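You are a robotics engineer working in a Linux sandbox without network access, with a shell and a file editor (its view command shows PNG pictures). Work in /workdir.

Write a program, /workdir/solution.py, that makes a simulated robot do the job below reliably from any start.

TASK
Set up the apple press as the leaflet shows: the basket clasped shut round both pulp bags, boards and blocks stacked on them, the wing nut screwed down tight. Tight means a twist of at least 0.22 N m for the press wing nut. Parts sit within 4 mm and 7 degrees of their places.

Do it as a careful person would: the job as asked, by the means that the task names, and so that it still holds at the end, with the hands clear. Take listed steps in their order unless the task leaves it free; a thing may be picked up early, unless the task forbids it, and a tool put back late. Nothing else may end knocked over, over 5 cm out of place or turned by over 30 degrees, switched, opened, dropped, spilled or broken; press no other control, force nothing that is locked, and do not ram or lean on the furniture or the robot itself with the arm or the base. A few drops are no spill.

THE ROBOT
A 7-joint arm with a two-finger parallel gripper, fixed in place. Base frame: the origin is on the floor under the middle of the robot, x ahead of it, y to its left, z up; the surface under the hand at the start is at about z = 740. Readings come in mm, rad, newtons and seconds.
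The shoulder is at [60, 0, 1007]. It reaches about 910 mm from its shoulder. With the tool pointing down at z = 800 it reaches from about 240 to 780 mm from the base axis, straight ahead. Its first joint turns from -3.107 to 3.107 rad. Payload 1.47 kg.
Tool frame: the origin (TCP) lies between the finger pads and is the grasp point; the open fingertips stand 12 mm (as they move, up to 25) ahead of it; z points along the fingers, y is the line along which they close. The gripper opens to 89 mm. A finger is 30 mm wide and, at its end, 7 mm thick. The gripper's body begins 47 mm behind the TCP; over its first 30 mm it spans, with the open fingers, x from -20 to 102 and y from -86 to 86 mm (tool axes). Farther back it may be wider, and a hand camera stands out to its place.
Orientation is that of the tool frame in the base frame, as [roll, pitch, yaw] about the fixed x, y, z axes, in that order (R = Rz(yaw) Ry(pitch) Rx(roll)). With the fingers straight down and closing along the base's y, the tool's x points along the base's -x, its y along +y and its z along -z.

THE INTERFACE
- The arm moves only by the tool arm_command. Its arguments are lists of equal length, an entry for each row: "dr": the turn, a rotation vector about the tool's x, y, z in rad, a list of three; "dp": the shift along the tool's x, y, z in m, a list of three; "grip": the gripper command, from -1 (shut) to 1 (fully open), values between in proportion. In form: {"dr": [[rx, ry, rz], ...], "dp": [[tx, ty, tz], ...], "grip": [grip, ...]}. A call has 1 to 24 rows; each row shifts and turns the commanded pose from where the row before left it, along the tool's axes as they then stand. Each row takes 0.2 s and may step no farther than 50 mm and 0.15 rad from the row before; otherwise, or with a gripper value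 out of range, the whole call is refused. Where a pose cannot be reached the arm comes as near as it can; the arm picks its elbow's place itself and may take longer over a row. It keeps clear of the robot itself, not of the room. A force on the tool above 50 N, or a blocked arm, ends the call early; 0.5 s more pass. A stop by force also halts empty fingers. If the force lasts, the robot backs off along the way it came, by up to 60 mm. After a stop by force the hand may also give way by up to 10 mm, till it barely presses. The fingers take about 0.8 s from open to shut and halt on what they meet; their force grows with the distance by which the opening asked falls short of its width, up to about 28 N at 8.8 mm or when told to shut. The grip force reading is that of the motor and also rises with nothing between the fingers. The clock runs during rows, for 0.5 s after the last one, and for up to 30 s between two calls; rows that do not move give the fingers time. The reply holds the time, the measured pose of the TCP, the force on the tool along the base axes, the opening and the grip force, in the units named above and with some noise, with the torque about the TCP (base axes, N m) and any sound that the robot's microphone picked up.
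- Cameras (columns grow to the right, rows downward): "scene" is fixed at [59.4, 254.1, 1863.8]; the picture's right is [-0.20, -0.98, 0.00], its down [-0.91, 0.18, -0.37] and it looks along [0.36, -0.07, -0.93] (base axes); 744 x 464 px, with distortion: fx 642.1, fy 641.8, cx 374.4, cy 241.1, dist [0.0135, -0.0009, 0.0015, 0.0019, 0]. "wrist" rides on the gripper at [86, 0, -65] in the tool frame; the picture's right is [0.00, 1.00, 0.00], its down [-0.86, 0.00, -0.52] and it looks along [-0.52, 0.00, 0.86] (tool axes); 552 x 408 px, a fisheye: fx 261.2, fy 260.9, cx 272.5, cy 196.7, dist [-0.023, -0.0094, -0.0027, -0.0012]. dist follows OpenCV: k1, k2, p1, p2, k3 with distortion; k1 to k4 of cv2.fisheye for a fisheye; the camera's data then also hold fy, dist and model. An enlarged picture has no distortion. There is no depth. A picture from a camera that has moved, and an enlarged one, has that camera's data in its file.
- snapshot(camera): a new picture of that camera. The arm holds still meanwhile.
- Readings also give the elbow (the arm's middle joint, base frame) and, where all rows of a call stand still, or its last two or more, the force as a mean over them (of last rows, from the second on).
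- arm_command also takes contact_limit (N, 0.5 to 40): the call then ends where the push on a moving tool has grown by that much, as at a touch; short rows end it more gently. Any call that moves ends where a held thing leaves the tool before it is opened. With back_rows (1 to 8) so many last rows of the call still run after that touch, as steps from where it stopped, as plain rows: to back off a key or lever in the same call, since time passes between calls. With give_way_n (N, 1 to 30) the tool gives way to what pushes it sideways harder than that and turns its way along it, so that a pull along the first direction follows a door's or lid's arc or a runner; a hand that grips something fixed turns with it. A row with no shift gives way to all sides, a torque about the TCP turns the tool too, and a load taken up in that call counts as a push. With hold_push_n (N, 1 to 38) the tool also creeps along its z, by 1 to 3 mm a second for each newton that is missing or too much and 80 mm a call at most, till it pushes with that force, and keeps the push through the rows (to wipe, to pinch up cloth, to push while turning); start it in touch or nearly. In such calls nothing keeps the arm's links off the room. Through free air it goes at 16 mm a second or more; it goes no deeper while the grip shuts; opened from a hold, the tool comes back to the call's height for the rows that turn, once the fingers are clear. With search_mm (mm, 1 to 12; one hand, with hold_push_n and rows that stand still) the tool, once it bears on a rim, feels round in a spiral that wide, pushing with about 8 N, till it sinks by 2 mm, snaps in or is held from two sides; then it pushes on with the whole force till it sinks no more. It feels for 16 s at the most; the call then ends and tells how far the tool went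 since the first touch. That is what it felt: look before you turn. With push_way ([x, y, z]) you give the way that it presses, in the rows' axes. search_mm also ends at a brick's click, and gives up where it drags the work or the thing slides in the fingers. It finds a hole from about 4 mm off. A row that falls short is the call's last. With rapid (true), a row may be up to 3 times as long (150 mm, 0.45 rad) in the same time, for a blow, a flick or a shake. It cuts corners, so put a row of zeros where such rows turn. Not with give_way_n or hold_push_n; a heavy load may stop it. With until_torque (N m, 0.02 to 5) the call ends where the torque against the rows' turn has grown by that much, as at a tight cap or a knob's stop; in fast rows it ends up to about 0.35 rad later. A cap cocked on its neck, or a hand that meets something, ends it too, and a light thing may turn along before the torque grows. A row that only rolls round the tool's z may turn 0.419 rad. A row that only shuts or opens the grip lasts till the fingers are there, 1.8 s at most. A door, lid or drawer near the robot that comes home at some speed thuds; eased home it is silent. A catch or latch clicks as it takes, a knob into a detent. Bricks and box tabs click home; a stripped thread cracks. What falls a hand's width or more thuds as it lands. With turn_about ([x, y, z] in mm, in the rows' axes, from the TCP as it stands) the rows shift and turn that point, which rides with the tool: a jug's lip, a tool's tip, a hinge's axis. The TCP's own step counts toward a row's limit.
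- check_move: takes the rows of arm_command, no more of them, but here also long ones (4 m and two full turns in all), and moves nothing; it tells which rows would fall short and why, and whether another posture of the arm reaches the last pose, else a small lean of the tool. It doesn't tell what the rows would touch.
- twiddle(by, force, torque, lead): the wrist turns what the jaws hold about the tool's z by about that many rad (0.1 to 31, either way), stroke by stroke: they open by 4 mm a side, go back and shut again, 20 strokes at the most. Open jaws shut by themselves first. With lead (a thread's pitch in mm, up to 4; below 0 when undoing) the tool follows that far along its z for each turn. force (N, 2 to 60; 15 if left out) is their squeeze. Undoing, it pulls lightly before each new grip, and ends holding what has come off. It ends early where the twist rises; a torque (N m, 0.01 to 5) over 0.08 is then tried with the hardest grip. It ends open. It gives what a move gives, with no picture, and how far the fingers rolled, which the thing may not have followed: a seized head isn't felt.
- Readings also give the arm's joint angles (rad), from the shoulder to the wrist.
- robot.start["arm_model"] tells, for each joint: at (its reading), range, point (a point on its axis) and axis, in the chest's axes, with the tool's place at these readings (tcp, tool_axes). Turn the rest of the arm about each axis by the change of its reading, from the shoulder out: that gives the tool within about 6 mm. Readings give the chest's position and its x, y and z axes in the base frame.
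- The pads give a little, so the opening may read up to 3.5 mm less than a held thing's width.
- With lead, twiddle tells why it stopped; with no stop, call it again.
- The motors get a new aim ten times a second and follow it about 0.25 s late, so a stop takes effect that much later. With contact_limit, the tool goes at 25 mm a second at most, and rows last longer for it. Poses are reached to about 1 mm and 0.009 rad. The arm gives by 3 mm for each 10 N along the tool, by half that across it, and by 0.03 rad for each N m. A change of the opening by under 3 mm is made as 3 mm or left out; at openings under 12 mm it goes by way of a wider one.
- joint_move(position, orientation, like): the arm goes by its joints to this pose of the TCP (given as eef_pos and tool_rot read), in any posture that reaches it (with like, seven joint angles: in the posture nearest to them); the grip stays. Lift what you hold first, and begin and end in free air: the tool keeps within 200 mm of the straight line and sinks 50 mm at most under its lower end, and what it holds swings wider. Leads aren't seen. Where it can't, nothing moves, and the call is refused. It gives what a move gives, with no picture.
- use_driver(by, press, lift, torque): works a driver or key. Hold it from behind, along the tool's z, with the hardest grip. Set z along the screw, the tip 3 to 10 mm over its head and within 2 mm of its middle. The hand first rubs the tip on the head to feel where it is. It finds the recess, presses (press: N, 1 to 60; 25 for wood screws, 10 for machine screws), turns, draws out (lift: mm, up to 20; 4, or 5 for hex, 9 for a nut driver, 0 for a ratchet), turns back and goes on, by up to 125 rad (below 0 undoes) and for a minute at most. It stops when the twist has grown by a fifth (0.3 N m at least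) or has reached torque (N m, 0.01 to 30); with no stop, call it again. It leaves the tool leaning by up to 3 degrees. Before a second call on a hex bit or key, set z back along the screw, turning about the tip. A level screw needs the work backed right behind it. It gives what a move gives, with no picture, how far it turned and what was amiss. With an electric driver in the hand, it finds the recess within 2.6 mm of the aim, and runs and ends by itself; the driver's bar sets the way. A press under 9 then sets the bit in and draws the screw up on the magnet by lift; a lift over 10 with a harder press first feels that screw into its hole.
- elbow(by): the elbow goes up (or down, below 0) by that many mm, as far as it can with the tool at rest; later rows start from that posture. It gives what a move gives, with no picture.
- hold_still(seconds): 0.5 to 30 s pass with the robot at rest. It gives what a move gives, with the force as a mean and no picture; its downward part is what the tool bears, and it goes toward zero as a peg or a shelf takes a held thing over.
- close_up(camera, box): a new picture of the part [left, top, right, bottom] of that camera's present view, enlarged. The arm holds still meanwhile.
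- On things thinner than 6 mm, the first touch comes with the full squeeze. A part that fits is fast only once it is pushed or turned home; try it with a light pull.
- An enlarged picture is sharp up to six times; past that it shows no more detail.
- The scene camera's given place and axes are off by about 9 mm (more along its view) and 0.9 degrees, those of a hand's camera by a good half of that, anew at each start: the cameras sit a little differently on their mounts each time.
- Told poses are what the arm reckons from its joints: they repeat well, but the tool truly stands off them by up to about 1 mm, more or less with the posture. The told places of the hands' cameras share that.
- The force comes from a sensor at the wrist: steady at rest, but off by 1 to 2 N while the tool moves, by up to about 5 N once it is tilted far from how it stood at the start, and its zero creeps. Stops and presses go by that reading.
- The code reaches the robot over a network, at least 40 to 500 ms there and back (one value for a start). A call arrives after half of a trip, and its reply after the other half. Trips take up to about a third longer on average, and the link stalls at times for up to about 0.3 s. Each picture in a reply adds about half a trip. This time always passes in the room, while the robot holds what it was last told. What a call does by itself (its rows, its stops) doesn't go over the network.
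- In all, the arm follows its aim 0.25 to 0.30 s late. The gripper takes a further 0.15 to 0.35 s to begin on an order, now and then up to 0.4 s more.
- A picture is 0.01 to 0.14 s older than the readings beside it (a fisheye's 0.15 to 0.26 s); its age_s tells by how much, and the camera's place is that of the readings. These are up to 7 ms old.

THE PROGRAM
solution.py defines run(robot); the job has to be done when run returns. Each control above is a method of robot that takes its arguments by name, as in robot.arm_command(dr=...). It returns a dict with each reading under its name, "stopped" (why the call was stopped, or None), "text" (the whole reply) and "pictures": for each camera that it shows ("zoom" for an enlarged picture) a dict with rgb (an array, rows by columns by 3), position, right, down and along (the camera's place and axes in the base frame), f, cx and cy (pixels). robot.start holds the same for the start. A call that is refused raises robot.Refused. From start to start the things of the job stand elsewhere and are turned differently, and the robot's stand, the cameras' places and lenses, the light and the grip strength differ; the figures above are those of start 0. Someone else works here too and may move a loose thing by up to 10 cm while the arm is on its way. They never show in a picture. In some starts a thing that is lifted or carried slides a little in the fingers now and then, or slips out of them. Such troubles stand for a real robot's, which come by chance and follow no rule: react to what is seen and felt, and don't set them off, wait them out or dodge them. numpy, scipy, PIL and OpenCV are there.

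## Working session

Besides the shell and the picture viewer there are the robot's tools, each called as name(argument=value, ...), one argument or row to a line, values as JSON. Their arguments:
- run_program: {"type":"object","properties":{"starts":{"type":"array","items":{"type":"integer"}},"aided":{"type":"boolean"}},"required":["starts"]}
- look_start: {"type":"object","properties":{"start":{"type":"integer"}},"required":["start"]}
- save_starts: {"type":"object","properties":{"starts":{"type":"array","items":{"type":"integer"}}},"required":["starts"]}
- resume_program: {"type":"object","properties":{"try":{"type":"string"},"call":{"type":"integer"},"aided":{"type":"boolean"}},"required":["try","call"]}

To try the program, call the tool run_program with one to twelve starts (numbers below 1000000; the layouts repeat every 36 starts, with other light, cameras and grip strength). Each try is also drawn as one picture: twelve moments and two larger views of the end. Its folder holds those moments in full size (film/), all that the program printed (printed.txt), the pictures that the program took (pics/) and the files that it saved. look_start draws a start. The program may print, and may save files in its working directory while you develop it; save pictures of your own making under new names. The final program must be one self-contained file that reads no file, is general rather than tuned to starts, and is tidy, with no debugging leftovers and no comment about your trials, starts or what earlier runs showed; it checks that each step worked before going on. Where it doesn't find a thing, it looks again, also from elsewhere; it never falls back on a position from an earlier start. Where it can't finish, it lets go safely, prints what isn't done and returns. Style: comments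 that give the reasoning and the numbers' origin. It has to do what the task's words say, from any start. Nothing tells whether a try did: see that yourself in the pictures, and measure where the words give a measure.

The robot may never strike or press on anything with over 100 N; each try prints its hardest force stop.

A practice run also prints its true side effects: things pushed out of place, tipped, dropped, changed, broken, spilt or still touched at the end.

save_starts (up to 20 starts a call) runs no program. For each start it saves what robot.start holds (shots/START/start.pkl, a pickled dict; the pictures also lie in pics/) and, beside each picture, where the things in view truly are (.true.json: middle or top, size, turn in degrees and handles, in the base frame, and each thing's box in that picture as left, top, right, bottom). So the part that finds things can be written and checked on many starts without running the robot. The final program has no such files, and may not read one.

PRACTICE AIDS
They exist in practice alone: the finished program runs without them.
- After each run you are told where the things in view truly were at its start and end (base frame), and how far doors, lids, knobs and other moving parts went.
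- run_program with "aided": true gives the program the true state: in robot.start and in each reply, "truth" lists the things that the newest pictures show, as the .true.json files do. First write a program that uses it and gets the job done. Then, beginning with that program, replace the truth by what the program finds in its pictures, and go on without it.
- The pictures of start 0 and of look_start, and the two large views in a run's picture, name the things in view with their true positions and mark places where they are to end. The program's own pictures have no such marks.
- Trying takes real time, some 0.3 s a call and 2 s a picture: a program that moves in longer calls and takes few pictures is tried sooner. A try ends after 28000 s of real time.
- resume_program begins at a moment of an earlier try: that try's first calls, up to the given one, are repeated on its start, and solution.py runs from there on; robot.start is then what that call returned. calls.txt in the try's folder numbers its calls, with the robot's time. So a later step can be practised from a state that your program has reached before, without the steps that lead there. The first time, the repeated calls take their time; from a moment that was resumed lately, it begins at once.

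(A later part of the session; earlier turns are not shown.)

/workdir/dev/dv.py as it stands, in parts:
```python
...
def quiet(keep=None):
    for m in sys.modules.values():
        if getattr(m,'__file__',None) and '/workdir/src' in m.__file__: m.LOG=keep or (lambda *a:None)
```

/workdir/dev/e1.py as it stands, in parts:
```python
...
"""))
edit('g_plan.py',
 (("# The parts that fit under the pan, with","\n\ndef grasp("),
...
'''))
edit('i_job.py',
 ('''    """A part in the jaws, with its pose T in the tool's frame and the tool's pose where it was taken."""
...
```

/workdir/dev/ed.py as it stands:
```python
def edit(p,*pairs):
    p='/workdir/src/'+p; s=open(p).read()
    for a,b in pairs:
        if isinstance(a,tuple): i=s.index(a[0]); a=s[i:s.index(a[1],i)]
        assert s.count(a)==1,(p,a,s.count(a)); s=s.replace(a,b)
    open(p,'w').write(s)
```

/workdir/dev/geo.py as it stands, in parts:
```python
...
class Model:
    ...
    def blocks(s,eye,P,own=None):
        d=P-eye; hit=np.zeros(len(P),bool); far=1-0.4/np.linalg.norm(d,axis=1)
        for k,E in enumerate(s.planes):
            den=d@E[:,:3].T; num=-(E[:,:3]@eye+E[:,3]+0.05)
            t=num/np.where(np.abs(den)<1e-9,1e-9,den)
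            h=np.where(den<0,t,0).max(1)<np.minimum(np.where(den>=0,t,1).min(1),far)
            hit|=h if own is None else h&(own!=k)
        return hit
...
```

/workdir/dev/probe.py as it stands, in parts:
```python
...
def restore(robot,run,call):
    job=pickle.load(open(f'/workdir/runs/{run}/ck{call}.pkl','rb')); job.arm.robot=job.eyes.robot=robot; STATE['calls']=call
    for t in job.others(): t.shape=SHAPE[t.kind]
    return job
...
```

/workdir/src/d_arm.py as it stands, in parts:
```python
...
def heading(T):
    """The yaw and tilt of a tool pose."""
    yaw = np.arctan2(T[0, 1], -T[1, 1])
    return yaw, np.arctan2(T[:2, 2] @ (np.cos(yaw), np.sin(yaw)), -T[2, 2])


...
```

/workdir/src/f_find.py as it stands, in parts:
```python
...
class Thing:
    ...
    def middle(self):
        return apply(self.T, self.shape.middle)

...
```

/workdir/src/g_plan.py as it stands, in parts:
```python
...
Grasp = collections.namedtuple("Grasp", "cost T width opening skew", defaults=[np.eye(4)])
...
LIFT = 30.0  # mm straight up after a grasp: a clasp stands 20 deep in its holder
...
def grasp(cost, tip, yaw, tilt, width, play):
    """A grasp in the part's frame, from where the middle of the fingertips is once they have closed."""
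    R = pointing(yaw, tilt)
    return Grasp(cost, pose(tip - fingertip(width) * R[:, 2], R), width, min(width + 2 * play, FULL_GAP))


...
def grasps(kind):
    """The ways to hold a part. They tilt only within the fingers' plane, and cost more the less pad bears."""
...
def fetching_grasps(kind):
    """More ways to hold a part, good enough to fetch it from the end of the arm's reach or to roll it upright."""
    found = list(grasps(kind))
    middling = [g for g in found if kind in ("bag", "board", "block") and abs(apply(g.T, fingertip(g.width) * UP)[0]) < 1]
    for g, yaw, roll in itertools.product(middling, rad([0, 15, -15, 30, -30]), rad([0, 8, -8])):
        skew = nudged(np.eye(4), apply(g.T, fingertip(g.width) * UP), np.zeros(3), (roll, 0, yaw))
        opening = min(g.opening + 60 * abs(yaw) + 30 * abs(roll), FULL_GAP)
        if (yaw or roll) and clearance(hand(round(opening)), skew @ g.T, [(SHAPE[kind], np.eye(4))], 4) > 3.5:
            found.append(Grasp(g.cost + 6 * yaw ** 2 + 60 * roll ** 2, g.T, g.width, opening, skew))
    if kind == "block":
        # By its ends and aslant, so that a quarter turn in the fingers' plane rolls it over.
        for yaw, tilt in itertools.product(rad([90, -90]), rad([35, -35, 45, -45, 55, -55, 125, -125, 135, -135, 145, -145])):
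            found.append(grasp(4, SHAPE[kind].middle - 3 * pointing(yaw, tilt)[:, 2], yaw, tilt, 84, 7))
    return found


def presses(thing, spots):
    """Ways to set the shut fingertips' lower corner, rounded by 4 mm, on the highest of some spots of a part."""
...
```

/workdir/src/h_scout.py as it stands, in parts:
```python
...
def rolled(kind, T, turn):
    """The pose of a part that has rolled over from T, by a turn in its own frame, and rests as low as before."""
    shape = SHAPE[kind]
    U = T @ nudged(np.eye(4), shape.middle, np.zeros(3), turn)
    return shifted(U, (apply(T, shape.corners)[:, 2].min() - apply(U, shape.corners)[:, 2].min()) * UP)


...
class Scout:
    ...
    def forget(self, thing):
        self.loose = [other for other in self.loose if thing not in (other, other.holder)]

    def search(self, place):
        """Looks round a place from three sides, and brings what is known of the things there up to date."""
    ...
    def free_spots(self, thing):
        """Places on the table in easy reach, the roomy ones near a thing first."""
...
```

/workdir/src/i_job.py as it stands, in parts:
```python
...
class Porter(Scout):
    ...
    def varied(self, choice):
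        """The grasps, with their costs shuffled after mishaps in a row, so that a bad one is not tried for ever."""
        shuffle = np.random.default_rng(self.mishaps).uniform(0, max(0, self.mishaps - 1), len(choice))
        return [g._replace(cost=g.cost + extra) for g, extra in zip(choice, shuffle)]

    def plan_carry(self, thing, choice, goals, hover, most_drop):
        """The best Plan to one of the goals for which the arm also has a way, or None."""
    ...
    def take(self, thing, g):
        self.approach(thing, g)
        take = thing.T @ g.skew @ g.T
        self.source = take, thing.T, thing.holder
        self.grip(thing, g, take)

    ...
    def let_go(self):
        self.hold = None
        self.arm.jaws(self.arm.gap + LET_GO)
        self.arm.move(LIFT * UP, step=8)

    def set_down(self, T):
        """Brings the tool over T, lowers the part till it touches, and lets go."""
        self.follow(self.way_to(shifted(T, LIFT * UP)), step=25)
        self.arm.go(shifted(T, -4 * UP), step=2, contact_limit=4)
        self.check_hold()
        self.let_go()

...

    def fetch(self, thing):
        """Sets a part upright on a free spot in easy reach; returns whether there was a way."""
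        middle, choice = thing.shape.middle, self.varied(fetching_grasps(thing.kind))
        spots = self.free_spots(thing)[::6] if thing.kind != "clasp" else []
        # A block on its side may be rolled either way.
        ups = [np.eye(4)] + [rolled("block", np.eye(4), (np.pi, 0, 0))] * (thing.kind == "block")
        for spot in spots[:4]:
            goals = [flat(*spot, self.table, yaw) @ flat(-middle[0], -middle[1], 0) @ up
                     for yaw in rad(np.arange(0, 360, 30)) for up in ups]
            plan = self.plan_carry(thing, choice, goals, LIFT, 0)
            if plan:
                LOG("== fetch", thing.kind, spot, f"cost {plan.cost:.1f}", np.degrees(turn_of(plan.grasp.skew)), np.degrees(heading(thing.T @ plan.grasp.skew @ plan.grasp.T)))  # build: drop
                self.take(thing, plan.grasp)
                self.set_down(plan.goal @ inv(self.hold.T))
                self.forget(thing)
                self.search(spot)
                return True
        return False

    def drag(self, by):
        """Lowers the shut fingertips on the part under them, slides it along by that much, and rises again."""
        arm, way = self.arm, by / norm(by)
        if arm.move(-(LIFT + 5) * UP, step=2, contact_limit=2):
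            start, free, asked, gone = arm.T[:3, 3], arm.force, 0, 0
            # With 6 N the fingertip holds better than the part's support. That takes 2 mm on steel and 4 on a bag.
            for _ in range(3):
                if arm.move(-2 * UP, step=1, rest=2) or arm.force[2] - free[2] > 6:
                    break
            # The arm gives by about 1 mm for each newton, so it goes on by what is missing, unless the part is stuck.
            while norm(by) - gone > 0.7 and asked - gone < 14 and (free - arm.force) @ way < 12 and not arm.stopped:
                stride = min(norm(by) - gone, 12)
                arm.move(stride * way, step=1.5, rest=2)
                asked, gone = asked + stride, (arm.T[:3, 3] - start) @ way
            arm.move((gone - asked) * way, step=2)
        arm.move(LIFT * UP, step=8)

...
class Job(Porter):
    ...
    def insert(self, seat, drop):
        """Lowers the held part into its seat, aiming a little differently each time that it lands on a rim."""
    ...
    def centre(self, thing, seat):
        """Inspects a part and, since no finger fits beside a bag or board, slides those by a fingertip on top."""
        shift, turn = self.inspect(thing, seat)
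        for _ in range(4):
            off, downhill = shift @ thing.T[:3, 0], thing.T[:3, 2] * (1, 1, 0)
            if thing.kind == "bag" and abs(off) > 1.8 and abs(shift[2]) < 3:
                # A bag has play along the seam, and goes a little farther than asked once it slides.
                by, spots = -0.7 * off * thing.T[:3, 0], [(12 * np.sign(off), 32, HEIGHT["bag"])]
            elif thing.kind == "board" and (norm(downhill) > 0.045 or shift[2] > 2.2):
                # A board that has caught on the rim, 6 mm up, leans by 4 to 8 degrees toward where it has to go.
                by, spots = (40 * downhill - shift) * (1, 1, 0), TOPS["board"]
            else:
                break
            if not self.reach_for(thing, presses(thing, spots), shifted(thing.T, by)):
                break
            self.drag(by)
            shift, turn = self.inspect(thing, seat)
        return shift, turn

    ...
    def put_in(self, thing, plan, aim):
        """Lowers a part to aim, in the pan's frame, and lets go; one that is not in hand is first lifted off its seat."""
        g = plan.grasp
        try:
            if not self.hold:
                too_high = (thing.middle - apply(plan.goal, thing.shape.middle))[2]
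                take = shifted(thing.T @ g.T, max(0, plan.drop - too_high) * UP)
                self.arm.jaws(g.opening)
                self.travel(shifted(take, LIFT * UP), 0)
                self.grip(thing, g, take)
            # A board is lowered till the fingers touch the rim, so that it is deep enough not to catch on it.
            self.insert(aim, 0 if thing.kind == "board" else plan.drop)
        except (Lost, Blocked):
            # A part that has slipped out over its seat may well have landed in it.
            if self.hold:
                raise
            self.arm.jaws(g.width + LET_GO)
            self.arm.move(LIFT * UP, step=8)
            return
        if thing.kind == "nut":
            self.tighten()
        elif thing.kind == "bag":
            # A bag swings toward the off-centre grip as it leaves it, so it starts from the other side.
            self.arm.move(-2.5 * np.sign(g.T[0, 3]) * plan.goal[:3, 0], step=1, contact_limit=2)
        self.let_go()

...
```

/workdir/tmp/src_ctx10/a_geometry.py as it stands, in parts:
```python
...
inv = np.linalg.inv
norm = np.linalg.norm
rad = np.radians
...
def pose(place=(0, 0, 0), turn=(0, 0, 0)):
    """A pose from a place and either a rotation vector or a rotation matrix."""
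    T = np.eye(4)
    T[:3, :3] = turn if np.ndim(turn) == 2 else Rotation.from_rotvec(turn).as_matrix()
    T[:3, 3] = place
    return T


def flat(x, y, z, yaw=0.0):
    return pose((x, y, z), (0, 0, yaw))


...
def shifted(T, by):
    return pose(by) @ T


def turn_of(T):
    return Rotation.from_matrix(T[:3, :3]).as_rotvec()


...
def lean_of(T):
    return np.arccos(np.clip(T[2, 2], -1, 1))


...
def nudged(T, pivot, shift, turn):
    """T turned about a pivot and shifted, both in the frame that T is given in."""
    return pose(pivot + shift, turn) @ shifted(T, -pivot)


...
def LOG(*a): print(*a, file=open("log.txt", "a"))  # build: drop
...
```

```bash
cd /workdir && cat src/h_scout.py
```

```text
from g_plan import *  # build: drop


# ---------------------------------------------------------------- knowing where things are

ALOFT = 280.0  # a height over the table that clears the spindle (215 mm) and the stands (264 mm)


def rolled(kind, T, turn):
    """The pose of a part that has rolled over from T, by a turn in its own frame, and rests as low as before."""
    shape = SHAPE[kind]
    U = T @ nudged(np.eye(4), shape.middle, np.zeros(3), turn)
    return shifted(U, (apply(T, shape.corners)[:, 2].min() - apply(U, shape.corners)[:, 2].min()) * UP)


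class Unfinished(Exception):
    """The job cannot go on."""


class Blocked(Unfinished):
    """The arm has no way to where it should go; with another grasp it may have."""


class Lost(Exception):
    """A thing is not where it was thought to be."""

    def __init__(self, thing):
        self.thing = thing


class Scout:
    """Keeps track of the stands, the loose parts, and the press with the parts that already sit in it."""

    def __init__(self, robot):
        self.arm = Arm(robot)
        self.eyes, self.reach = Eyes(robot, self.arm), self.arm.reach
        self.table, self.home, self.ground, self.field = TABLE, None, None, None
        self.stands, self.loose, self.press = [], [], []
        # How each kind of part may rest on the table; a clasp cannot stand without its holder.
        self.rests = {kind: [np.eye(4)] for kind in COUNTS} | dict(clasp=[rolled("clasp", np.eye(4), (0, np.pi / 2, 0))])

    @property
    def pan(self):
        return self.press[0]

    def others(self, but=None):
        return [other for other in self.stands + self.loose + self.press if other is not but]

    def planner(self, but=None):
        return Planner(self.reach, self.table, [other.bulk for other in self.others(but)])

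    def solids(self, but=None):
        """All things as (shape, pose) pairs, with the pan as the hollow thing that it is."""
        return [(other.shape, other.T) if other is self.pan else other.bulk for other in self.others(but)]

    def travel(self, T, height=ALOFT):
        """Brings the empty hand to T, at least that high over the table on the way."""
        way = self.planner().route(self.arm.aim, T, hand(round(self.arm.gap)).skin, 25, height)
        if way is None or self.arm.go(*way, step=45, turn=0.14, rest=2):
            raise Blocked("the hand found no free way")

    def outlook(self, bearing, r, tilt):
        """A pose 360 mm over the table, well above the stands, with the camera on the far side."""
        return pose((*self.reach.shoulder[:2] + r * np.array([np.cos(bearing), np.sin(bearing)]), TABLE + 360),
                    pointing(bearing, tilt))

    def unwind(self):
        """Puts the arm back into the posture that all plans assume. In rows it lets its shoulder wind round."""
        if abs(self.arm.joints[2]) > 1:
            # The hand may sink by 50 mm and swing its camera down, which still clears spindle and stands.
            T = shifted(self.outlook(np.clip(self.reach.bearing(self.arm.T[:3, 3]), 0, 0.8), 470, 0.3), 60 * UP)
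            with contextlib.suppress(Blocked):
                self.travel(T, 380)
            if self.arm.T[2, 3] > self.table + 370:
                self.arm.swing(T)
            LOG("unwound", self.arm.joints)  # build: drop

    def sweep(self, bearings):
        """Fisheye views by turns of the near and the far part of the table."""
        views = []
        self.arm.jaws(FULL_GAP)
        for bearing, (r, tilt) in zip(rad(bearings), itertools.cycle([(350, 0.55), (510, 0.8)])):
            self.travel(self.outlook(bearing, r, tilt))
            views.append(self.eyes.look())
        return views

    def circle(self, place, sides):
        """Brings the camera to face a place from each of the sides that is in reach, pausing at each."""
        planner = self.planner()
        for side in sides:
            poses = [self.eyes.facing(place, self.reach.bearing(place) + side, tilt, 360) for tilt in (0, 0.15, 0.3, 0.45)]
            T = planner.perch(next((T for T in poses if self.reach.slack(T) > 20), poses[-1]), self.arm.gap, ALOFT)
            if T is not None:
                self.travel(T)
                yield

    def lookout(self, thing, yaw, tilt):
        """A pose 300 mm from a loose part, with that heading unless a stand or the press would hide it from there."""
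        planner, options = self.planner(), []
        for turned, tilted in itertools.product((yaw, self.reach.bearing(thing.middle)), (tilt, 0.3, 0.55, 0.8)):
            T = planner.perch(self.eyes.facing(thing.middle, turned, tilted, 300), self.arm.gap, 235)
            if T is not None:
                hidden = sum(other.hides((T @ self.eyes.mount)[:3, 3], thing) for other in self.stands + self.press)
                options.append((round(hidden, 1), T))
        if not options:
            raise Unfinished(f"no view of the {thing.kind} is in reach")
        return min(options, key=lambda option: option[0])[1]

    def chart(self, views):
        """A Chart of the views; the first one also finds the table's outline."""
        if self.ground is None:
            spots = np.array([view.T[:2, 3] for view in views])
            chart = Chart(views, self.table, spots.min(0) - 430, spots.max(0) + 430)
            self.ground = chart.low, chart.high, chart.table_top()
        low, high, top = self.ground
        chart = Chart(views, self.table, low, high)
        chart.region = top.copy()
        return chart

    def move_press(self, T):
        change = T @ inv(self.pan.T)
        for part in self.press:
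            part.T = change @ part.T

    def feel_spindle(self):
        """Corrects the pan's height by a light touch on the spindle's top; returns whether it was there."""
        above = apply(self.pan.T, (SPINDLE_TOP + fingertip(0) + 15) * UP)
        self.arm.jaws(0)
        self.travel(pose(above, pointing(self.reach.bearing(above))), SPINDLE_TOP + 10)
        touched = self.arm.move(-25 * UP, step=1.5, contact_limit=3)
        if touched:
            self.move_press(shifted(self.pan.T, (self.arm.T[2, 3] - above[2] + 15) * UP))
        self.arm.move(60 * UP)
        self.arm.jaws(FULL_GAP)
        return touched

    def measure_pan(self):
        """Views the pan from four sides, which the first time also calibrates the camera; returns whether it matched."""
        shape = self.pan.shape
        views = [self.eyes.zoom(apply(self.pan.T, shape.corners))
                 for _ in self.circle(apply(self.pan.T, 70 * UP), (-2.3, -0.8, 0.8, 2.3))]
        if self.home is None:
            T, fit = self.eyes.calibrate_on_pan(views, self.pan.T, fine=False)
            self.move_press(T)
            if len(views) < 3 or fit.support < 0.35 or not self.feel_spindle():
                return False
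            T = self.eyes.calibrate_on_pan(views, self.pan.T, fine=False)[0]
            T, fit = self.eyes.calibrate_on_pan(views, turn_of_keys(views, T), fine=True)
        else:
            inside = [part.bulk for part in self.press[1:]]
            T = settle(views, shape, self.pan.T, inside, twist=0.1)[0]
            T, fit = settle(views, shape, T if inside else turn_of_keys(views, T), inside, slide=1, twist=1)
        self.move_press(T)
        # If it has been moved between two of the views, only some of them match.
        return all(settle([view], shape, T, [part.bulk for part in self.press[1:]], 1, 0.1)[1].support > 0.3 for view in views)

    def learn_pan(self, views):
        """Finds and measures the pan, and sweeps the table anew where that fails; returns the last wide views."""
        for _ in range(3):
            chart = self.chart(views)
            places = [pan.T for pan in pick_out(chart, [("pan", 1, [np.eye(4)])], self.stands)]
            # A filled pan shows too little of its red to be picked out, but still more than anything else.
            for T in places or chart.candidates("pan", np.eye(4), 1, least=0.12):
                self.press = self.press or [Thing("pan", T)]
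                self.move_press(shifted(self.pan.T, (T - self.pan.T)[:3, 3] * (1, 1, 0)))
                if self.measure_pan():
                    self.home, self.table = self.pan.T, self.pan.T[2, 3]
                    return [self.eyes.frame(view) for view in views]
            views = self.sweep(np.linspace(86, -34, 8))
        raise Unfinished("the pan was not found")

    def gather(self, views, kinds=tuple(COUNTS), least=0.8):
        """Adds the missing parts of some kinds that the views show."""
        chart = self.chart(views)
        chart.leave_out(self.press, self.stands)
        known = collections.Counter(thing.kind for thing in self.others())
        known["clasp"] += 2 * (not known["holder"])
        wanted = [(kind, COUNTS[kind] - known[kind], self.rests[kind]) for kind in kinds if COUNTS[kind] > known[kind]]
        found = pick_out(chart, wanted, self.others(), least)
        self.loose += found
        for holder in (thing for thing in found if thing.kind == "holder"):
            self.loose += [Thing("clasp", holder.T @ flat(x, 0, 4), holder) for x in (-25, 25)]

    def survey(self):
        self.eyes.calibrate_on_fingers()
        # The arm starts with its elbow aside and its camera toward itself; all plans assume the elbow up.
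        if not any(self.arm.swing(self.outlook(bearing, r, 0.3)) for r in (470, 540, 400) for bearing in (0, 0.4, -0.4)):
            raise Unfinished("the arm could not raise its elbow")
        views = self.sweep(np.linspace(-42, 94, 9))
        self.eyes.bare = table_colour(views)
        views = self.learn_pan([self.eyes.frame(view) for view in views])
        self.stands = find_stands(self.chart(views), views[1::2])
        self.gather(views)
        self.field = np.array([thing.middle[:2] for thing in self.loose + self.press], np.float32)

    def forget(self, thing):
        self.loose = [other for other in self.loose if thing not in (other, other.holder)]

    def search(self, place):
        """Looks round a place from three sides, and brings what is known of the things there up to date."""
        place = np.r_[place[:2], self.table + 30]
        self.arm.jaws(FULL_GAP)
        views = [self.eyes.look() for _ in self.circle(place, (-1.2, 0, 1.2))]
        if self.pan_gone(views):
            views = self.learn_pan(views)
        for thing in [thing for thing in self.loose if not thing.holder and norm(thing.middle - place) < 170]:
            if rate(thing, views, self.others(thing), slide=2, twist=2) < 0.8:
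                self.forget(thing)
        self.gather(views)

    def sight(self, thing, view, slide):
        """Measures a loose part, or the holder that it stands in."""
        seen = thing.holder or thing
        before, screens = seen.T, [other.bulk for other in self.others(seen)]
        starts = [before] + [rolled("block", before, (np.pi / 2, 0, 0))] * (len(self.rests[seen.kind]) > 1)
        seen.T, fit = max((settle([view], seen.shape, T, screens, slide, slide, widely=True) for T in starts),
                          key=lambda entry: entry[1].support)
        LOG("sight", seen.kind, seen.middle, seen.middle - apply(before, seen.shape.middle), f"{contrast(seen, [view], self.others(seen)):.2f} {fit.support:.2f}"); TRUE(self, seen, view)  # build: drop
        for rider in self.loose:
            if rider.holder is seen:
                rider.T = seen.T @ inv(before) @ rider.T
        # Colours shift in the hand's own shade, most of all that of steel, so well matching edges are proof enough.
        unseen = (fit.support < (0.25 if seen.kind == "clasp" else 0.45)
                  and contrast(seen, [view], self.others(seen)) + 0.7 * fit.support < 0.85)
        if unseen or lean_of(inv(before) @ seen.T) > 1:
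            raise Lost(seen)

    def inland(self, spots):
        """How far spots on the table are from its edge."""
        low, _, top = self.ground
        depth = cv2.distanceTransform(np.pad(top, 1).astype(np.uint8), cv2.DIST_L2, 5) * CELL
        return depth[tuple(((spots - low) / CELL + 1).astype(int).clip(0, np.array(depth.shape) - 1).T)]

    def free_spots(self, thing):
        """Places on the table in easy reach, the roomy ones near a thing first."""
        spots = np.mgrid[-200:700:25, -650:651:25].reshape(2, -1).T.astype(float)
        spots = spots[(self.inland(spots) > 70) & (np.abs(norm(spots - self.reach.shoulder[:2], axis=1) - 480) < 140)]
        taken = np.concatenate([apply(other.T, other.bulk[0].skin)[:, :2] for other in self.others(thing)])
        room = KDTree(taken).query(spots)[0] - norm((thing.shape.corners - thing.shape.middle)[:, :2], axis=1).max()
        # A wall can look like more table, so it is safest to stay where the parts lay at first.
        beyond = np.array([max(0, -cv2.pointPolygonTest(cv2.convexHull(self.field), spot, True)) for spot in spots.tolist()])
        order = np.argsort(norm(spots - thing.middle[:2], axis=1) - 6 * np.minimum(room, 60) + 10 * beyond)
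        return spots[order[room[order] > 15]]

    def fit_press(self, views, screens, kinds):
        """Fits the pan and the parts in it as one body; returns the pan's pose and the Fit.

        Its height and turn were measured from four sides and only a little is left to them, while the
        arm's own error shifts it by a millimetre or so from one posture to the next.
        """
        start = shifted(self.home, (self.pan.T - self.home)[:3, 3] * (1, 1, 0))

        def moved(x):
            return shifted(start, x[:3]) @ flat(0, 0, 0, x[3])

        terms = [term(view, part.shape, lambda x, U=inv(self.pan.T) @ part.T: moved(x) @ U,
                      screens + [(other.shape, other.T) for other in self.press if other is not part])
                 for view in views for part in self.press if part.kind in kinds]
        fit = Fit(terms, [1.5, 1.5, 0.5, 0.002], 5)
        LOG("  press", moved(fit.x)[:3, 3], fit.x * (1, 1, 1, 57), f"{fit.support:.2f} n{fit.count:.0f}")  # build: drop
        return moved(fit.x), fit

    def pan_gone(self, views):
        """Whether the views show enough of the pan's place to tell that it is not there."""
        fit = self.fit_press(views, [other.bulk for other in self.loose + self.stands], ["pan"])[1]
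        return fit.count > 150 and fit.support < 0.25

    def find_press(self, views, thing, kinds):
        """Moves the press to where pictures show it, which also show a part that is being put in."""
        T, fit = self.fit_press(views, [(thing.shape, thing.T)], kinds)
        if fit.support < 0.2:
            raise Lost(self.pan)
        self.move_press(T)
```

```bash
cd /workdir && cat dev/t43.py && cat dev/probe.py && cat dev/fin.py && ls runs | tail -30
```

```text
"""bag offsets in the bag's frame: measured / true, per inspection"""
import re,glob,sys,numpy as np
num=lambda s:[float(x) for x in re.findall(r'-?\d+\.?\d*(?:e-?\d+)?',s)]
for f in sorted(sum([glob.glob(f'/workdir/runs/{p}*/log.txt') for p in sys.argv[1:]],[])):
    L=open(f).read().split('\n'); out=[]
    for i,l in enumerate(L):
        if l.startswith('== bag'):
            v=[num(x) for x in re.findall(r'\[([^\]]*)\]',l)]; yaw=np.radians(v[1][0]); gx=v[2][0]
            # tool yaw is the bag's or opposite
            out.append(f"\n  t{v[1][1]:.0f} gx{gx:.0f}"); first=True; tcp=None
        if l.startswith('  lowered') and out and out[-1].startswith('\n'): tcp=np.array(num(L[i-1])[1:3])
        if l.startswith('  press'): pan=np.array(num(l)[:2])
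        if l.startswith('  seated') and ' err bag' in L[i+1] and ' pan ' in L[i+1]:
            v=re.findall(r'\[([^\]]*)\]',L[i+1]); e=np.array(num(v[0]))-num(v[1]); s=np.array(num(l)[:6])
            R=np.array([[np.cos(yaw),np.sin(yaw)],[-np.sin(yaw),np.cos(yaw)]])
            if tcp is not None and (R@(tcp-pan))[1]<0: R=-R
            sg=np.diag([np.sign(gx),1]); m=sg@R@s[:2]; t=sg@R@(s[:3]-e)[:2]; out.append(f"({m[0]:.1f},{m[1]:.1f}|{t[0]:.1f},{t[1]:.1f} {s[5]*np.sign(gx):.0f}d)")
    print(f.split('/')[-2],' '.join(out))
"""practice-only logging against the truth"""
from tr import *
import pickle
NAME={v[0]:k for k,v in KIND.items()}; NAME['holder']='clasp holder'
class Spy:
    def __init__(s,robot): s.r=robot; s.start=robot.start; s.Refused=robot.Refused; STATE['truth']=robot.start.get('truth')
    def __getattr__(s,name):
        def call(**k):
            STATE['calls']=STATE.get('calls',0)+(name!='check_move'); r=getattr(s.r,name)(**k)
            if r.get('truth'): STATE['truth']=r['truth']
            return r
        return call
def compare(job,thing,view):
    pickle.dump(dict(n=view.number,nudge=job.eyes.nudge,things=[(t.kind,t.T) for t in job.others(thing)+[thing]],press=len(job.press)),open('fits.pks','ab'))
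    tr=STATE['truth'] or []; out=[]
    for t in (thing,job.pan):
        c=[u for u in tr if u['name']==NAME[t.kind]]
        if not c or t.kind=='pan' and norm(thing.middle[:2]-t.middle[:2])>130: continue
        off=dict(pan=(0,0,107),basket=(0,31,47),bag=(0,30,44),board=(0,30.5,7)).get(t.kind,t.shape.middle); m=apply(t.T,off)
        ce=lambda u:np.array(u['centre'])+(apply(flat(0,0,0,rad(u['yaw'])),(0,9,0)) if t.kind=='pan' else 0)
        u=min(c,key=lambda u:norm(ce(u)-m)); out.append(f"{t.kind} {m-ce(u)} y{np.degrees(wrap(2*(yaw_of(t.T)-rad(u['yaw']))))/2:.1f} lean {np.degrees(lean_of(t.T)):.1f}/{u['tilt']}")
    LOG('    #%d err'%view.number,*out)

def on_step(job):
    e=job.eyes; r=job.arm.robot; job.arm.robot=e.robot=None; keep=e.fingers,e.first.tones,e.first.materials; e.fingers=[]; e.first.tones=e.first.materials=None
    sh=[(t,t.shape) for t in job.others()]
    for t,_ in sh: t.shape=None
    pickle.dump(job,open(f"ck{STATE['calls']}.pkl",'wb')); job.arm.robot=e.robot=r; e.fingers,e.first.tones,e.first.materials=keep; LOG('checkpoint',STATE['calls'])
    for t,x in sh: t.shape=x
def restore(robot,run,call):
    job=pickle.load(open(f'/workdir/runs/{run}/ck{call}.pkl','rb')); job.arm.robot=job.eyes.robot=robot; STATE['calls']=call
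    for t in job.others(): t.shape=SHAPE[t.kind]
    return job
def on_end(job):
    from fin import final
    tr=STATE['truth']
    if tr and any(t['name']=='press pan' for t in tr): print('FINAL',final([(t['name'],t['centre'],t['yaw']) for t in tr]))
# final errors from the text that run_program prints (pasted on stdin)
import sys,re,numpy as np
def final(things):
    pan=[t for t in things if t[0]=='press pan'][0]; a=np.radians(pan[2]); R=np.array([[np.cos(a),-np.sin(a)],[np.sin(a),np.cos(a)]]); o=np.array(pan[1][:2])+R@(0,9); out=[]
    N={'basket half':[(0,31,89,0)],'steel clasp':[(72,0,123,0)],'apple pulp bag':[(0,30,86,0)],'half-moon board':[(0,30.5,137,0)],'press block':[(21,0,154,90),(0,21,174,0)],'thrust plate':[(0,0,192,None)],'press wing nut':[(0,0,212,None)]}
    for n,c,y in things:
        if n in N:
            p=np.r_[R.T@(np.array(c[:2])-o),c[2]-740]; d,w=min(((s*p[:2]-q[:2],p[2]-q[2]),q[3]) if 0 else (np.r_[s*p[:2]-q[:2],p[2]-q[2]].tolist(),q[3]) for q in N[n] for s in(1,-1)) if 0 else min(((np.r_[s*p[:2]-q[:2],p[2]-q[2]],q[3]) for q in N[n] for s in(1,-1)),key=lambda e:np.linalg.norm(e[0]))
            t=0 if w is None else (y-pan[2]-w+90)%180-90; out.append(f"{n.split()[-1]}({d[0]:.0f},{d[1]:.0f},{d[2]:.0f},{t:.0f}d)"+('!!' if np.linalg.norm(d)>4 or abs(t)>7 else ''))
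    return ' '.join(out).replace('-0','0')
037_start20
037_start21
037_start22
037_start23
037_start3
038_start23
039_start3
040_start21
041_start56
042_start37
042_start39
042_start40
042_start41
042_start44
042_start45
042_start51
042_start54
042_start59
043_start44
044_start44
045_start37
045_start38
045_start42
045_start43
045_start46
045_start47
045_start48
045_start49
045_start54
045_start75
```

```bash
cd /workdir && cat src/d_arm.py && OMP_NUM_THREADS=1 python dev/t43.py 045 2>&1 | tail -30
```

```text
from b_parts import *  # build: drop
from c_vision import *  # build: drop


# ---------------------------------------------------------------- the arm

FULL_GAP = 88.8


def pointing(yaw, tilt=0.0):
    """A tool orientation with the camera's side toward yaw and the fingers tilted that way from straight down."""
    return (pose(turn=(0, 0, yaw)) @ pose(turn=(np.pi, 0, 0)) @ pose(turn=(0, tilt, 0)))[:3, :3]


def heading(T):
    """The yaw and tilt of a tool pose."""
    yaw = np.arctan2(T[0, 1], -T[1, 1])
    return yaw, np.arctan2(T[:2, 2] @ (np.cos(yaw), np.sin(yaw)), -T[2, 2])


class Reach:
    """Inverse kinematics from the robot's own description of its joints."""

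    def __init__(self, start):
        model = start["arm_model"]
        chest = pose(start["chest position"], np.array(start["chest axes"]).T)
        self.at, self.range = np.array(model["at"]), np.array(model["range"])
        self.point, self.axis = apply(chest, model["point"]), np.array(model["axis"]) @ chest[:3, :3].T
        self.axis /= norm(self.axis, axis=1)[:, None]
        self.tool = chest @ pose(model["tcp"], Rotation.from_matrix(np.array(model["tool_axes"]).T).as_matrix())
        self.shoulder = self.point[0]

    def bearing(self, place):
        return np.arctan2(place[1] - self.shoulder[1], place[0] - self.shoulder[0])

    def _forward(self, joints):
        T, axes, points = np.eye(4), [], []
        turns = Rotation.from_rotvec(self.axis * (joints - self.at)[:, None]).as_matrix()
        for point, axis, turn in zip(self.point, self.axis, turns):
            axes.append(T[:3, :3] @ axis)
            points.append(apply(T, point))
            T = T @ pose(point - turn @ point, turn)
        T = T @ self.tool
        # Places are scaled by 300 mm, the arm's link length, to weigh as much as turns.
        return T, np.r_[np.cross(axes, T[:3, 3] - np.array(points)).T / 300, np.array(axes).T]

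    def slack(self, T):
        """How much of the arm's length is left: the wrist lies 247 mm behind the TCP and 76 mm aside,
        and upper arm and forearm stretch to 649 mm."""
        way = T[:3, 3] - 247 * T[:3, 2] - self.shoulder
        ahead = way @ T[:3, 2]
        return 649 - np.hypot(ahead, norm(way - ahead * T[:3, 2]) - 76)

    def joints(self, T, margin=0.12):
        """The elbow-up posture that reaches T with every joint that far inside its range, or None."""
        if self.slack(T) < 8:
            return None
        bearing = self.bearing(T[:3, 3] - 247 * T[:3, 2])
        joints = np.array([bearing, 0.2, 0, 1.7, 0, 1.4, wrap(bearing - heading(T)[0])])
        for _ in range(40):
            now, slopes = self._forward(joints)
            miss = np.r_[(T[:3, 3] - now[:3, 3]) / 300, turn_of(T @ inv(now))]
            if norm(miss) < 0.002:
                inside = (joints > self.range[:, 0] + margin) & (joints < self.range[:, 1] - margin)
                return joints if inside.all() else None
            # Leaving the upper arm's roll at 0 keeps the elbow straight above the line to the wrist.
            slopes[:, 2] = 0
            step = slopes.T @ np.linalg.solve(slopes @ slopes.T + 1e-3 * np.eye(6), miss)
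            joints += step * min(1, 0.5 / np.abs(step).max())
        return None

    def comfortable(self, T):
        """Whether T is in reach with a little to spare."""
        return self.slack(T) > 12 and self.joints(T, 0.05) is not None


class Arm:
    """Moves the tool to poses in the base frame and keeps the latest readings.

    Rows count from the commanded pose, while the joints land on steps of about 1 mm and 0.009 rad.
    So the commanded pose is kept as aim; counting from the measured one would add two such errors.
    """

    def __init__(self, robot):
        self.robot, self.reach = robot, Reach(robot.start)
        self.grip = 1.0
        self._read(robot.start)
        self.aim = self.T

    def _read(self, reply):
        self.T = pose(reply["eef_pos"], Rotation.from_euler("xyz", reply["tool_rot"]).as_matrix())
        self.gap, self.joints = reply["finger_gap"], np.array(reply["joint angles"])
        self.force, self.torque = np.array(reply.get("mean force", reply["ft_force"])), np.array(reply["ft_torque"])
        # A row that falls short ends its call too, and later rows would count from the wrong pose.
        self.stopped = reply["stopped"] or next((key for key in reply if key.startswith("out of reach")), None)
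        LOG("   ", reply["time"], self.T[:3, 3], "F", self.force, "T", self.torque * 100, "gap", self.gap, "q3,7", self.joints[[2, 6]], (self.stopped or "")[:80], {k: v for k, v in reply.items() if k not in KNOWN and not k.startswith("stopped")} or "")  # build: drop
        return self.stopped

    def _arrived(self, aim):
        """Keeps aim as the commanded pose, unless the tool was stopped or has been led elsewhere."""
        off = inv(aim) @ self.T
        astray = norm(off[:3, 3]) > 2 or norm(turn_of(off)) > 0.02
        self.aim = self.T if self.stopped or astray else aim

    def rows(self, moves, **options):
        """Runs rows, each a pose relative to the one before; returns why they were stopped, or None."""
        for k in range(0, len(moves), 24):
            some = moves[k:k + 24]
            self._read(self.robot.arm_command(dr=[turn_of(move).tolist() for move in some],
                                              dp=[(move[:3, 3] / 1000).tolist() for move in some],
                                              grip=[self.grip] * len(some), **options))
            self._arrived(functools.reduce(np.matmul, some, self.aim))
            if self.stopped:
                break
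        return self.stopped

    def go(self, *goals, step=30.0, turn=0.12, rest=1, **options):
        """Goes straight through the poses, at most step mm and turn rad a row, then rests for some rows."""
        path = [self.aim]
        for goal in goals:
            here = path[-1]
            count = int(max(norm(goal[:3, 3] - here[:3, 3]) / step, norm(turn_of(inv(here) @ goal)) / turn)) + 1
            path += [between(here, goal, (k + 1) / count) for k in range(count)]
        return self.rows([inv(a) @ b for a, b in zip(path, path[1:])] + [np.eye(4)] * rest, **options)

    def move(self, by, **options):
        return self.go(shifted(self.aim, by), **options)

    def rest(self, seconds=0.5):
        self._read(self.robot.hold_still(seconds=seconds))

    def jaws(self, gap):
        """Opens to gap mm; 0 grips with full force. Returns the opening reached."""
        self.grip = float(np.clip(2 * gap / FULL_GAP - 1, -1, 1))
        self.rows([np.eye(4)] * 3)
        return self.gap

    def swing(self, T):
        """Goes by the joints to T in the elbow-up posture; returns whether it could."""
        joints = self.reach.joints(T, 0.02)
        if joints is None:
            return False
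        angles = Rotation.from_matrix(T[:3, :3]).as_euler("xyz")
        try:
            self._read(self.robot.joint_move(position=T[:3, 3].tolist(), orientation=angles.tolist(), like=joints.tolist()))
        except self.robot.Refused as refusal:  # build: plain
            LOG("refused", refusal)  # build: drop
            return False
        self._arrived(T)
        return not self.stopped
045_start38 
  t8 gx28 (2.5,-0.3|2.5,-1.1 -1d) (1.6,-1.9|1.4,-1.1 -2d) 
  t8 gx-28 
  t8 gx-28 (2.6,-0.9|3.0,0.7 0d) (1.4,-0.4|1.0,1.7 0d)
045_start42 
  t8 gx-28 (2.2,-1.4|1.5,-0.8 1d) (1.5,-2.1|0.9,-1.5 1d) 
  t8 gx28 (3.8,-0.6|3.4,-0.3 -0d) (2.5,0.5|2.0,1.0 0d) (2.3,0.6|1.9,1.1 0d) (-1.2,1.5|-3.0,1.6 1d)
045_start43 
  t8 gx28 (5.7,-2.1|4.1,-1.2 -1d) (0.3,-1.0|-0.9,0.7 -0d) 
  t8 gx28 (3.4,1.1|4.1,1.7 -2d) (-1.4,-0.2|0.1,0.7 -2d)
045_start46 
  t8 gx-28 (2.6,-1.1|2.7,0.7 -1d) (1.0,-0.2|0.7,1.6 -1d) 
  t8 gx28 (2.1,-3.1|3.2,-2.3 2d) (1.4,-2.9|3.3,-2.3 2d)
045_start47 
  t8 gx28 (3.9,-3.6|4.8,-2.2 -0d) (-0.5,-3.5|-0.9,-2.2 -1d) 
  t-8 gx-28 (0.6,0.6|2.0,0.3 -1d)
045_start48 
  t8 gx-28 (3.1,-1.5|2.8,-0.0 -1d) (-0.8,-0.3|-1.3,0.7 -1d) 
  t8 gx28 
  t8 gx-28 (2.1,-1.0|2.7,0.9 -3d) (0.6,-0.9|0.6,-0.3 -2d)
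045_start49 
  t15 gx-31 (3.0,-0.8|3.0,0.9 0d) (1.9,-0.3|2.1,0.9 -0d) (1.8,-0.4|2.0,0.9 0d) (-2.2,0.2|-3.1,1.6 0d) (-2.5,0.3|-2.0,1.6 0d) 
  t8 gx-28 (4.3,-1.2|4.1,-1.1 -2d) (1.8,-1.3|1.1,-2.2 -3d) (-1.5,-2.3|-1.9,-2.4 -1d)
045_start54 
  t8 gx-28 (3.0,-2.5|3.4,-1.7 0d) (1.8,-2.4|0.5,-0.9 0d) (0.6,-2.0|0.4,-0.9 0d) 
  t8 gx28 (3.0,-1.1|3.6,-0.5 -1d) (-0.9,-1.1|-0.4,-1.4 -1d)
045_start75 
  t8 gx28 
  t8 gx28 (4.0,-1.9|4.3,-1.2 -2d) (2.4,0.0|2.3,-0.4 -2d) (2.4,-1.0|2.4,-0.3 -2d) (2.3,0.0|2.3,-0.3 -1d) (0.5,0.4|0.3,0.7 -0d) 
  t8 gx28 (3.8,-0.2|4.6,-0.2 -2d) (0.7,-0.2|1.6,-0.3 -2d)
```

```bash
cd /workdir && cat > dev/t45.py <<'EOF'
"""achieved pre-shift of bags, and first landing"""
import re,glob,sys,numpy as np
num=lambda s:[float(x) for x in re.findall(r'-?\d+\.?\d*(?:e-?\d+)?',s)]
for f in sorted(sum([glob.glob(f'/workdir/runs/{p}*/log.txt') for p in sys.argv[1:]],[])):
    L=open(f).read().split('\n'); on=False
    for i,l in enumerate(L):
        if l.startswith('=='): on=l.startswith('== bag'); head=l
        if on and l.startswith('  lowered'):
            print(f.split('/')[-2],l.strip()); 
            for k in (-1,1,2): print('   ',L[i+k].strip()[:150])
            print('   ',next((x for x in L[i:] if x.startswith('  seated')),''))
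EOF
python dev/t45.py 045_start4[2368] 045_start75 | cut -c1-160
```

```text
045_start42 lowered [-0.8  0.4 -1.1] drop 22.2 False
    436.5 [480.5 403.1 902.7] F [-0.1  0.4 -2.6] T [-12.  -5.   0.] gap 43.2 q3,7 [ 0.5 -1.5]
    438.0 [480.  403.7 903. ] F [ 0.6 -0.2 -2.9] T [-11.  -1.  -4.] gap 43.2 q3,7 [ 0.5 -1.5] stopped in row 4: the force on the tool changed by as much a
    439.7 [480.1 403.8 903.2] F [ 0.1 -0.  -0.8] T [-5.  0.  0.] gap 49.7 q3,7 [ 0.5 -1.5]
      seated [ 2.5 -0.7 -0.3  0.5 -0.2 -1.2] 0.62 n475
045_start42 lowered [-0.2 -0.4  0.2] drop 22.7 False
    538.7 [525.8 442.7 904.3] F [-0.2  0.6 -2.4] T [-14.  -9.   0.] gap 43.2 q3,7 [ 0.5 -1.4]
    540.2 [524.2 444.1 904.2] F [ 0.   0.4 -2.4] T [-13.  -5.   0.] gap 43.2 q3,7 [ 0.5 -1.4]
    541.7 [524.5 444.5 904.2] F [-0.2  0.2 -0.3] T [-3. -5.  0.] gap 49.7 q3,7 [ 0.5 -1.4]
      seated [ 2.2 -3.2  0.5  0.9 -0.5 -0.4] 0.60 n491
045_start43 lowered [-0.3 -0.1 -0.2] drop 22.7 False
    440.6 [589.8 -78.9 902.5] F [-0.6 -0.5 -2.9] T [ 1. -9.  3.] gap 43.2 q3,7 [-0.2 -1.9]
    441.9 [589.2 -78.2 902.7] F [-0.5 -0.9 -3.5] T [  1. -11.   5.] gap 43.2 q3,7 [-0.2 -1.9] stopped in row 4: the force on the tool changed by as much a
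    443.6 [589.2 -78.2 902.9] F [-0.5 -0.7 -1.2] T [ 9. -8.  1.] gap 49.6 q3,7 [-0.2 -1.9]
      seated [-2.1 -5.7 -0.9 -0.2  0.3 -1. ] 0.60 n451
045_start43 lowered [ 0.9  1.2 -0.7] drop 23.2 False
    538.5 [531.4 -18.1 902.5] F [-0.4 -0.6 -2.5] T [15. -5.  2.] gap 42.8 q3,7 [-0.4  1.8]
    539.9 [531.3 -20.7 903. ] F [-0.5 -0.1 -2.9] T [ 9. -8.  4.] gap 42.8 q3,7 [-0.4  1.8]
    541.6 [531.5 -20.8 902.7] F [-0.5 -0.3 -0.7] T [ 3. -9.  3.] gap 49.2 q3,7 [-0.4  1.8]
      seated [-1.1  3.4 -1.3 -0.3  0.7 -1.9] 0.61 n498
045_start46 lowered [ 0.3  0.9 -1.3] drop 23.2 False
    446.0 [580.7 107.5 900.8] F [ 0.8 -0.4 -2.8] T [13. 10. -3.] gap 43.2 q3,7 [0.7 2.1]
    447.4 [580.5 105.  901.4] F [ 0.5 -0.3 -2.7] T [11.  6. -1.] gap 43.2 q3,7 [0.7 2.1]
    449.1 [580.5 105.  901.3] F [ 0.6 -0.3 -0.8] T [ 3. 10. -2.] gap 49.7 q3,7 [0.7 2.1]
      seated [-1.1  2.6  0.6  0.   0.4  1. ] 0.61 n473
045_start46 lowered [ 0.2 -0.1 -0.6] drop 24.2 False
    547.3 [521.5 106.8 902.5] F [ 0.1 -0.3 -3. ] T [12.  3.  0.] gap 43.2 q3,7 [1.1 2.2]
    548.8 [521.5 104.4 901.9] F [ 0.2 -0.2 -3. ] T [10.  2. -1.] gap 43.2 q3,7 [1.1 2.2]
    550.2 [522.  104.3 902.2] F [ 0.1 -0.3 -1. ] T [3. 4. 0.] gap 49.7 q3,7 [1.1 2.2]
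      seated [ 3.1  2.1  0.   0.  -0.3  2. ] 0.50 n500
045_start48 lowered [-0.4 -0.8 -0.6] drop 22.7 False
    620.5 [607.  142.  900.9] F [-0.2 -0.5 -2.6] T [13. -4.  1.] gap 43.2 q3,7 [-0.3  1.8]
    622.0 [606.5 141.8 901.1] F [-0.1  0.  -3. ] T [10. -5.  0.] gap 43.2 q3,7 [-0.3  1.8] stopped in row 3: the force on the tool changed by as much as w
    624.0 [606.7 142.1 901. ] F [-0.3  0.6 -1.6] T [-2. -6. -2.] gap 48.8 q3,7 [-0.3  1.8]
      seated [-1.7  3.  -0.3 -0.3  0.6  1.2] 0.63 n493
045_start48 lowered [ 1.   0.2 -0.4] drop 23.2 False
    808.1 [551.6  82.9 903. ] F [-0.2 -0.3 -2.2] T [-7. -3. -1.] gap 43.2 q3,7 [ 0.  -1.6]
    810.0 [551.3  84.1 903.3] F [-0.4 -1.1 -2.3] T [-3. -4. -4.] gap 43.2 q3,7 [ 0.  -1.6] stopped in row 4: the force on the tool changed by as much as w
    812.0 [551.3  84.1 903.3] F [-0.2 -0.5 -0.2] T [ 1. -2. -1.] gap 49.6 q3,7 [ 0.  -1.6]
      seated [ 1.1 -2.  -0.   0.1 -0.3  3.2] 0.64 n490
045_start75 lowered [-1.1 -0.9 -1.4] drop 23.2 False
    570.0 [577.6  22.3 901.3] F [ 0.4  0.2 -2.4] T [-14.   6.   2.] gap 42.9 q3,7 [ 0.2 -1.6]
    571.8 [578.3  24.5 901.6] F [ 0.3  0.2 -2.4] T [-15.   5.   1.] gap 42.9 q3,7 [ 0.2 -1.6]
    573.5 [578.2  24.4 901.5] F [ 0.4 -0.  -0.6] T [-3.  6.  0.] gap 49.0 q3,7 [ 0.2 -1.6]
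      seated [-2.  -4.   0.1  0.   0.1 -2.4] 0.53 n483
045_start75 lowered [-0.8 -0.3 -0.4] drop 23.2 True
    835.3 [520.4  82.1 903.5] F [ 0.1  0.4 -2.4] T [ 4. 10.  1.] gap 43.3 q3,7 [-0.1  1.9] stopped in row 4: the force on the tool changed by as much as w
    836.7 [520.5  81.7 903.9] F [ 0.6  0.7 -2.8] T [ 3. 13.  3.] gap 43.3 q3,7 [-0.1  1.9] stopped in row 3: the force on the tool changed by as much as w
    838.6 [520.5  81.7 903.9] F [ 0.4  0.1 -0.5] T [-1. 12.  0.] gap 49.8 q3,7 [-0.1  1.9]
      seated [ 0.3  3.8  0.6  0.1  0.9 -2.2] 0.58 n482
```

```bash
cd /workdir && cat > dev/t45.py <<'EOF'
"""achieved pre-shift of bags, and first landing"""
import re,glob,sys,numpy as np
num=lambda s:[float(x) for x in re.findall(r'-?\d+\.?\d*(?:e-?\d+)?',s)]
D=[]
for f in sorted(sum([glob.glob(f'/workdir/runs/{p}*/log.txt') for p in sys.argv[1:]],[])):
    L=open(f).read().split('\n'); on=False
    for i,l in enumerate(L):
        if l.startswith('=='):
            on=l.startswith('== bag')
            if on: v=[num(x) for x in re.findall(r'\[([^\]]*)\]',l)]; yaw=np.radians(v[1][0]); gx=v[2][0]
        if l.startswith('  press'): pan=np.array(num(l)[:2])
        if on and l.startswith('  lowered'):
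            try:
                a,b=np.array(num(L[i-1])[1:3]),np.array(num(L[i+1])[1:3]); s=num(next((x for x in L[i:] if x.startswith('  seated')),''))
                if num(L[i+1].split('gap')[1])[0]>46 or abs(num(L[i+1])[3]-num(L[i-1])[3])>3: continue
                R=np.array([[np.cos(yaw),np.sin(yaw)],[-np.sin(yaw),np.cos(yaw)]])
                if (R@(a-pan))[1]<0: R=-R
                sg=np.diag([np.sign(gx),1]); D.append(((sg@R@(b-a))[0],*(sg@R@s[:2])))
            except Exception as e: pass
D=np.array(D); print(len(D))
for lo,hi in((-4,-2),(-2,-1),(-1,1)):
    m=(D[:,0]>lo)&(D[:,0]<=hi); print(lo,hi,m.sum(),D[m].mean(0).round(1),D[m].std(0).round(1))
EOF
python dev/t45.py 03 04
```

```text
85
-4 -2 22 [-2.4  2.2 -0.9] [0.3 1.1 1.2]
-2 -1 19 [-1.4  2.4 -1. ] [0.3 1.  1. ]
-1 1 44 [-0.5  2.7 -1.1] [0.3 1.2 1.2]
```

```bash
cd /workdir && cp -r src tmp/src_ctx11 && cat dev/ed.py dev/t42.py && python - <<'EOF'
import sys; sys.path.insert(0,'dev')
from ed import edit
edit('i_job.py',
(('    def fetch(self, thing):','    def drag(self, by):'),
'''    def fetch(self, thing):
        """Sets a part on a free spot in easy reach, upright if it can; returns whether there was a way."""
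        if thing.holder:
            return False
        choice, centred = self.varied(fetching_grasps(thing.kind)), pose(-thing.shape.middle * (1, 1, 0))
        # A block on its side may be rolled either way, while a clasp can only lie.
        upright = dict(block=[centred, centred @ rolled("block", np.eye(4), (np.pi, 0, 0))], clasp=[])
        as_it_lies = [shifted(thing.T, -np.r_[thing.middle[:2], self.table])] * int(lean_of(thing.T) > 1)
        spots = self.free_spots(thing)[:24:6]
        for rests, spot in itertools.product((upright.get(thing.kind, [centred]), as_it_lies), spots):
            goals = [flat(*spot, self.table, yaw) @ rest for yaw in rad(np.arange(0, 360, 30)) for rest in rests]
            plan = goals and self.plan_carry(thing, choice, goals, LIFT, 0)
            if plan:
                LOG("== fetch", thing.kind, spot, f"cost {plan.cost:.1f}", np.degrees(turn_of(plan.grasp.skew)), np.degrees(heading(thing.T @ plan.grasp.skew @ plan.grasp.T)))  # build: drop
                self.take(thing, plan.grasp)
                self.set_down(plan.goal @ inv(self.hold.T))
                self.forget(thing)
                self.search(spot)
                return True
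        return False

'''),
('if thing.kind == "bag" and abs(off) > 1.8 and abs(shift[2]) < 3:','if thing.kind == "bag" and abs(off) > 1 and norm(shift[:2]) > 2.1 and abs(shift[2]) < 3:'),
('step=1, contact_limit=2)\n        self.let_go()','step=1, contact_limit=3)\n        self.let_go()'))
edit('g_plan.py',
('''tilt)[:, 2], yaw, tilt, 84, 7))
''','''tilt)[:, 2], yaw, tilt, 84, 7))
        # By its broad faces, where it lies on its side.
        for g, roll in itertools.product(grasps(kind), (np.pi / 2, -np.pi / 2)):
            found.append(Grasp(g.cost + 4, nudged(g.T, SHAPE[kind].middle, np.zeros(3), (roll, 0, 0)), 20, 34))
'''))
EOF
grep -n "def nudged" -A6 src/a_geometry.py; grep -n "def lean_of" -A4 src/a_geometry.py; sed -n '/def fetch/,/def drag/p' src/i_job.py | tail -8
```

```text
def edit(p,*pairs):
    p='/workdir/src/'+p; s=open(p).read()
    for a,b in pairs:
        if isinstance(a,tuple): i=s.index(a[0]); a=s[i:s.index(a[1],i)]
        assert s.count(a)==1,(p,a,s.count(a)); s=s.replace(a,b)
    open(p,'w').write(s)
from dv import *
import i_job,probe
from i_job import *
quiet(print)
job=probe.restore(None,'045_start38',451)
print([(t.kind,t.middle.round()) for t in job.loose])
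th=[t for t in job.loose if t.kind=='block'][0]; print(th.T)
pl=job.planner(th)
for g in fetching_grasps('block'):
    if g.width<80: continue
    take=th.T@g.skew@g.T; st=pl._strain(take,g.width,LIFT*UP)
    if take[2,2]<-0.3:
        room=[round(clearance(hand(round(gap)), shifted(take, up * UP), pl.obstacles, 12),1) for gap, up in ((g.width, 0), (g.opening, 0), (g.opening, 20), (g.opening, 45))]
        print(np.degrees(heading(take)).round(),st,np.array(room),round(apply(take,hand(round(g.width)).corners)[:,2].min()-job.table,1),job.reach.joints(take,-1))
print(job.reach.range)
56:def nudged(T, pivot, shift, turn):
57-    """T turned about a pivot and shifted, both in the frame that T is given in."""
58-    return pose(pivot + shift, turn) @ shifted(T, -pivot)
59-
60-
61-def between(A, B, share):
62-    """The pose that share of the way from A to B, straight and turning evenly."""
48:def lean_of(T):
49-    return np.arccos(np.clip(T[2, 2], -1, 1))
50-
51-
52-def wrap(angle):
                self.take(thing, plan.grasp)
                self.set_down(plan.goal @ inv(self.hold.T))
                self.forget(thing)
                self.search(spot)
                return True
        return False

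    def drag(self, by):
```

```bash
cd /workdir/dev && cat > t46.py <<'EOF'
from dv import *
import i_job,probe,time
from i_job import *
quiet(print)
job=probe.restore(None,'045_start38',451)
print([(t.kind,t.middle.round()) for t in job.loose])
th=[t for t in job.loose if t.kind=='block'][0]; print(th.T)
class Done(Exception): pass
def take(*a): raise Done()
job.take=take
t=time.time()
try: print(job.fetch(th))
except Done: print('planned',time.time()-t)
EOF
OMP_NUM_THREADS=1 python t46.py 2>&1 | tail
```

```text
[('holder', array([ 577., -394.,  752.])), ('plate', array([ 461., -228.,  748.])), ('nut', array([ 392., -395.,  752.])), ('block', array([289.,  35., 752.]))]
[[  0.2  -0.    1.  279.9]
 [  1.    0.   -0.2  36.5]
 [  0.    1.    0.  751.6]
 [  0.    0.    0.    1. ]]
== fetch block [375. 175.] cost 4.7 [0. 0. 0.] [-99.4   8. ]
planned 31.12173867225647
```

```bash
cd /workdir && echo "045_start38 451" > dev/resume.txt
```

```text
(no output)
```

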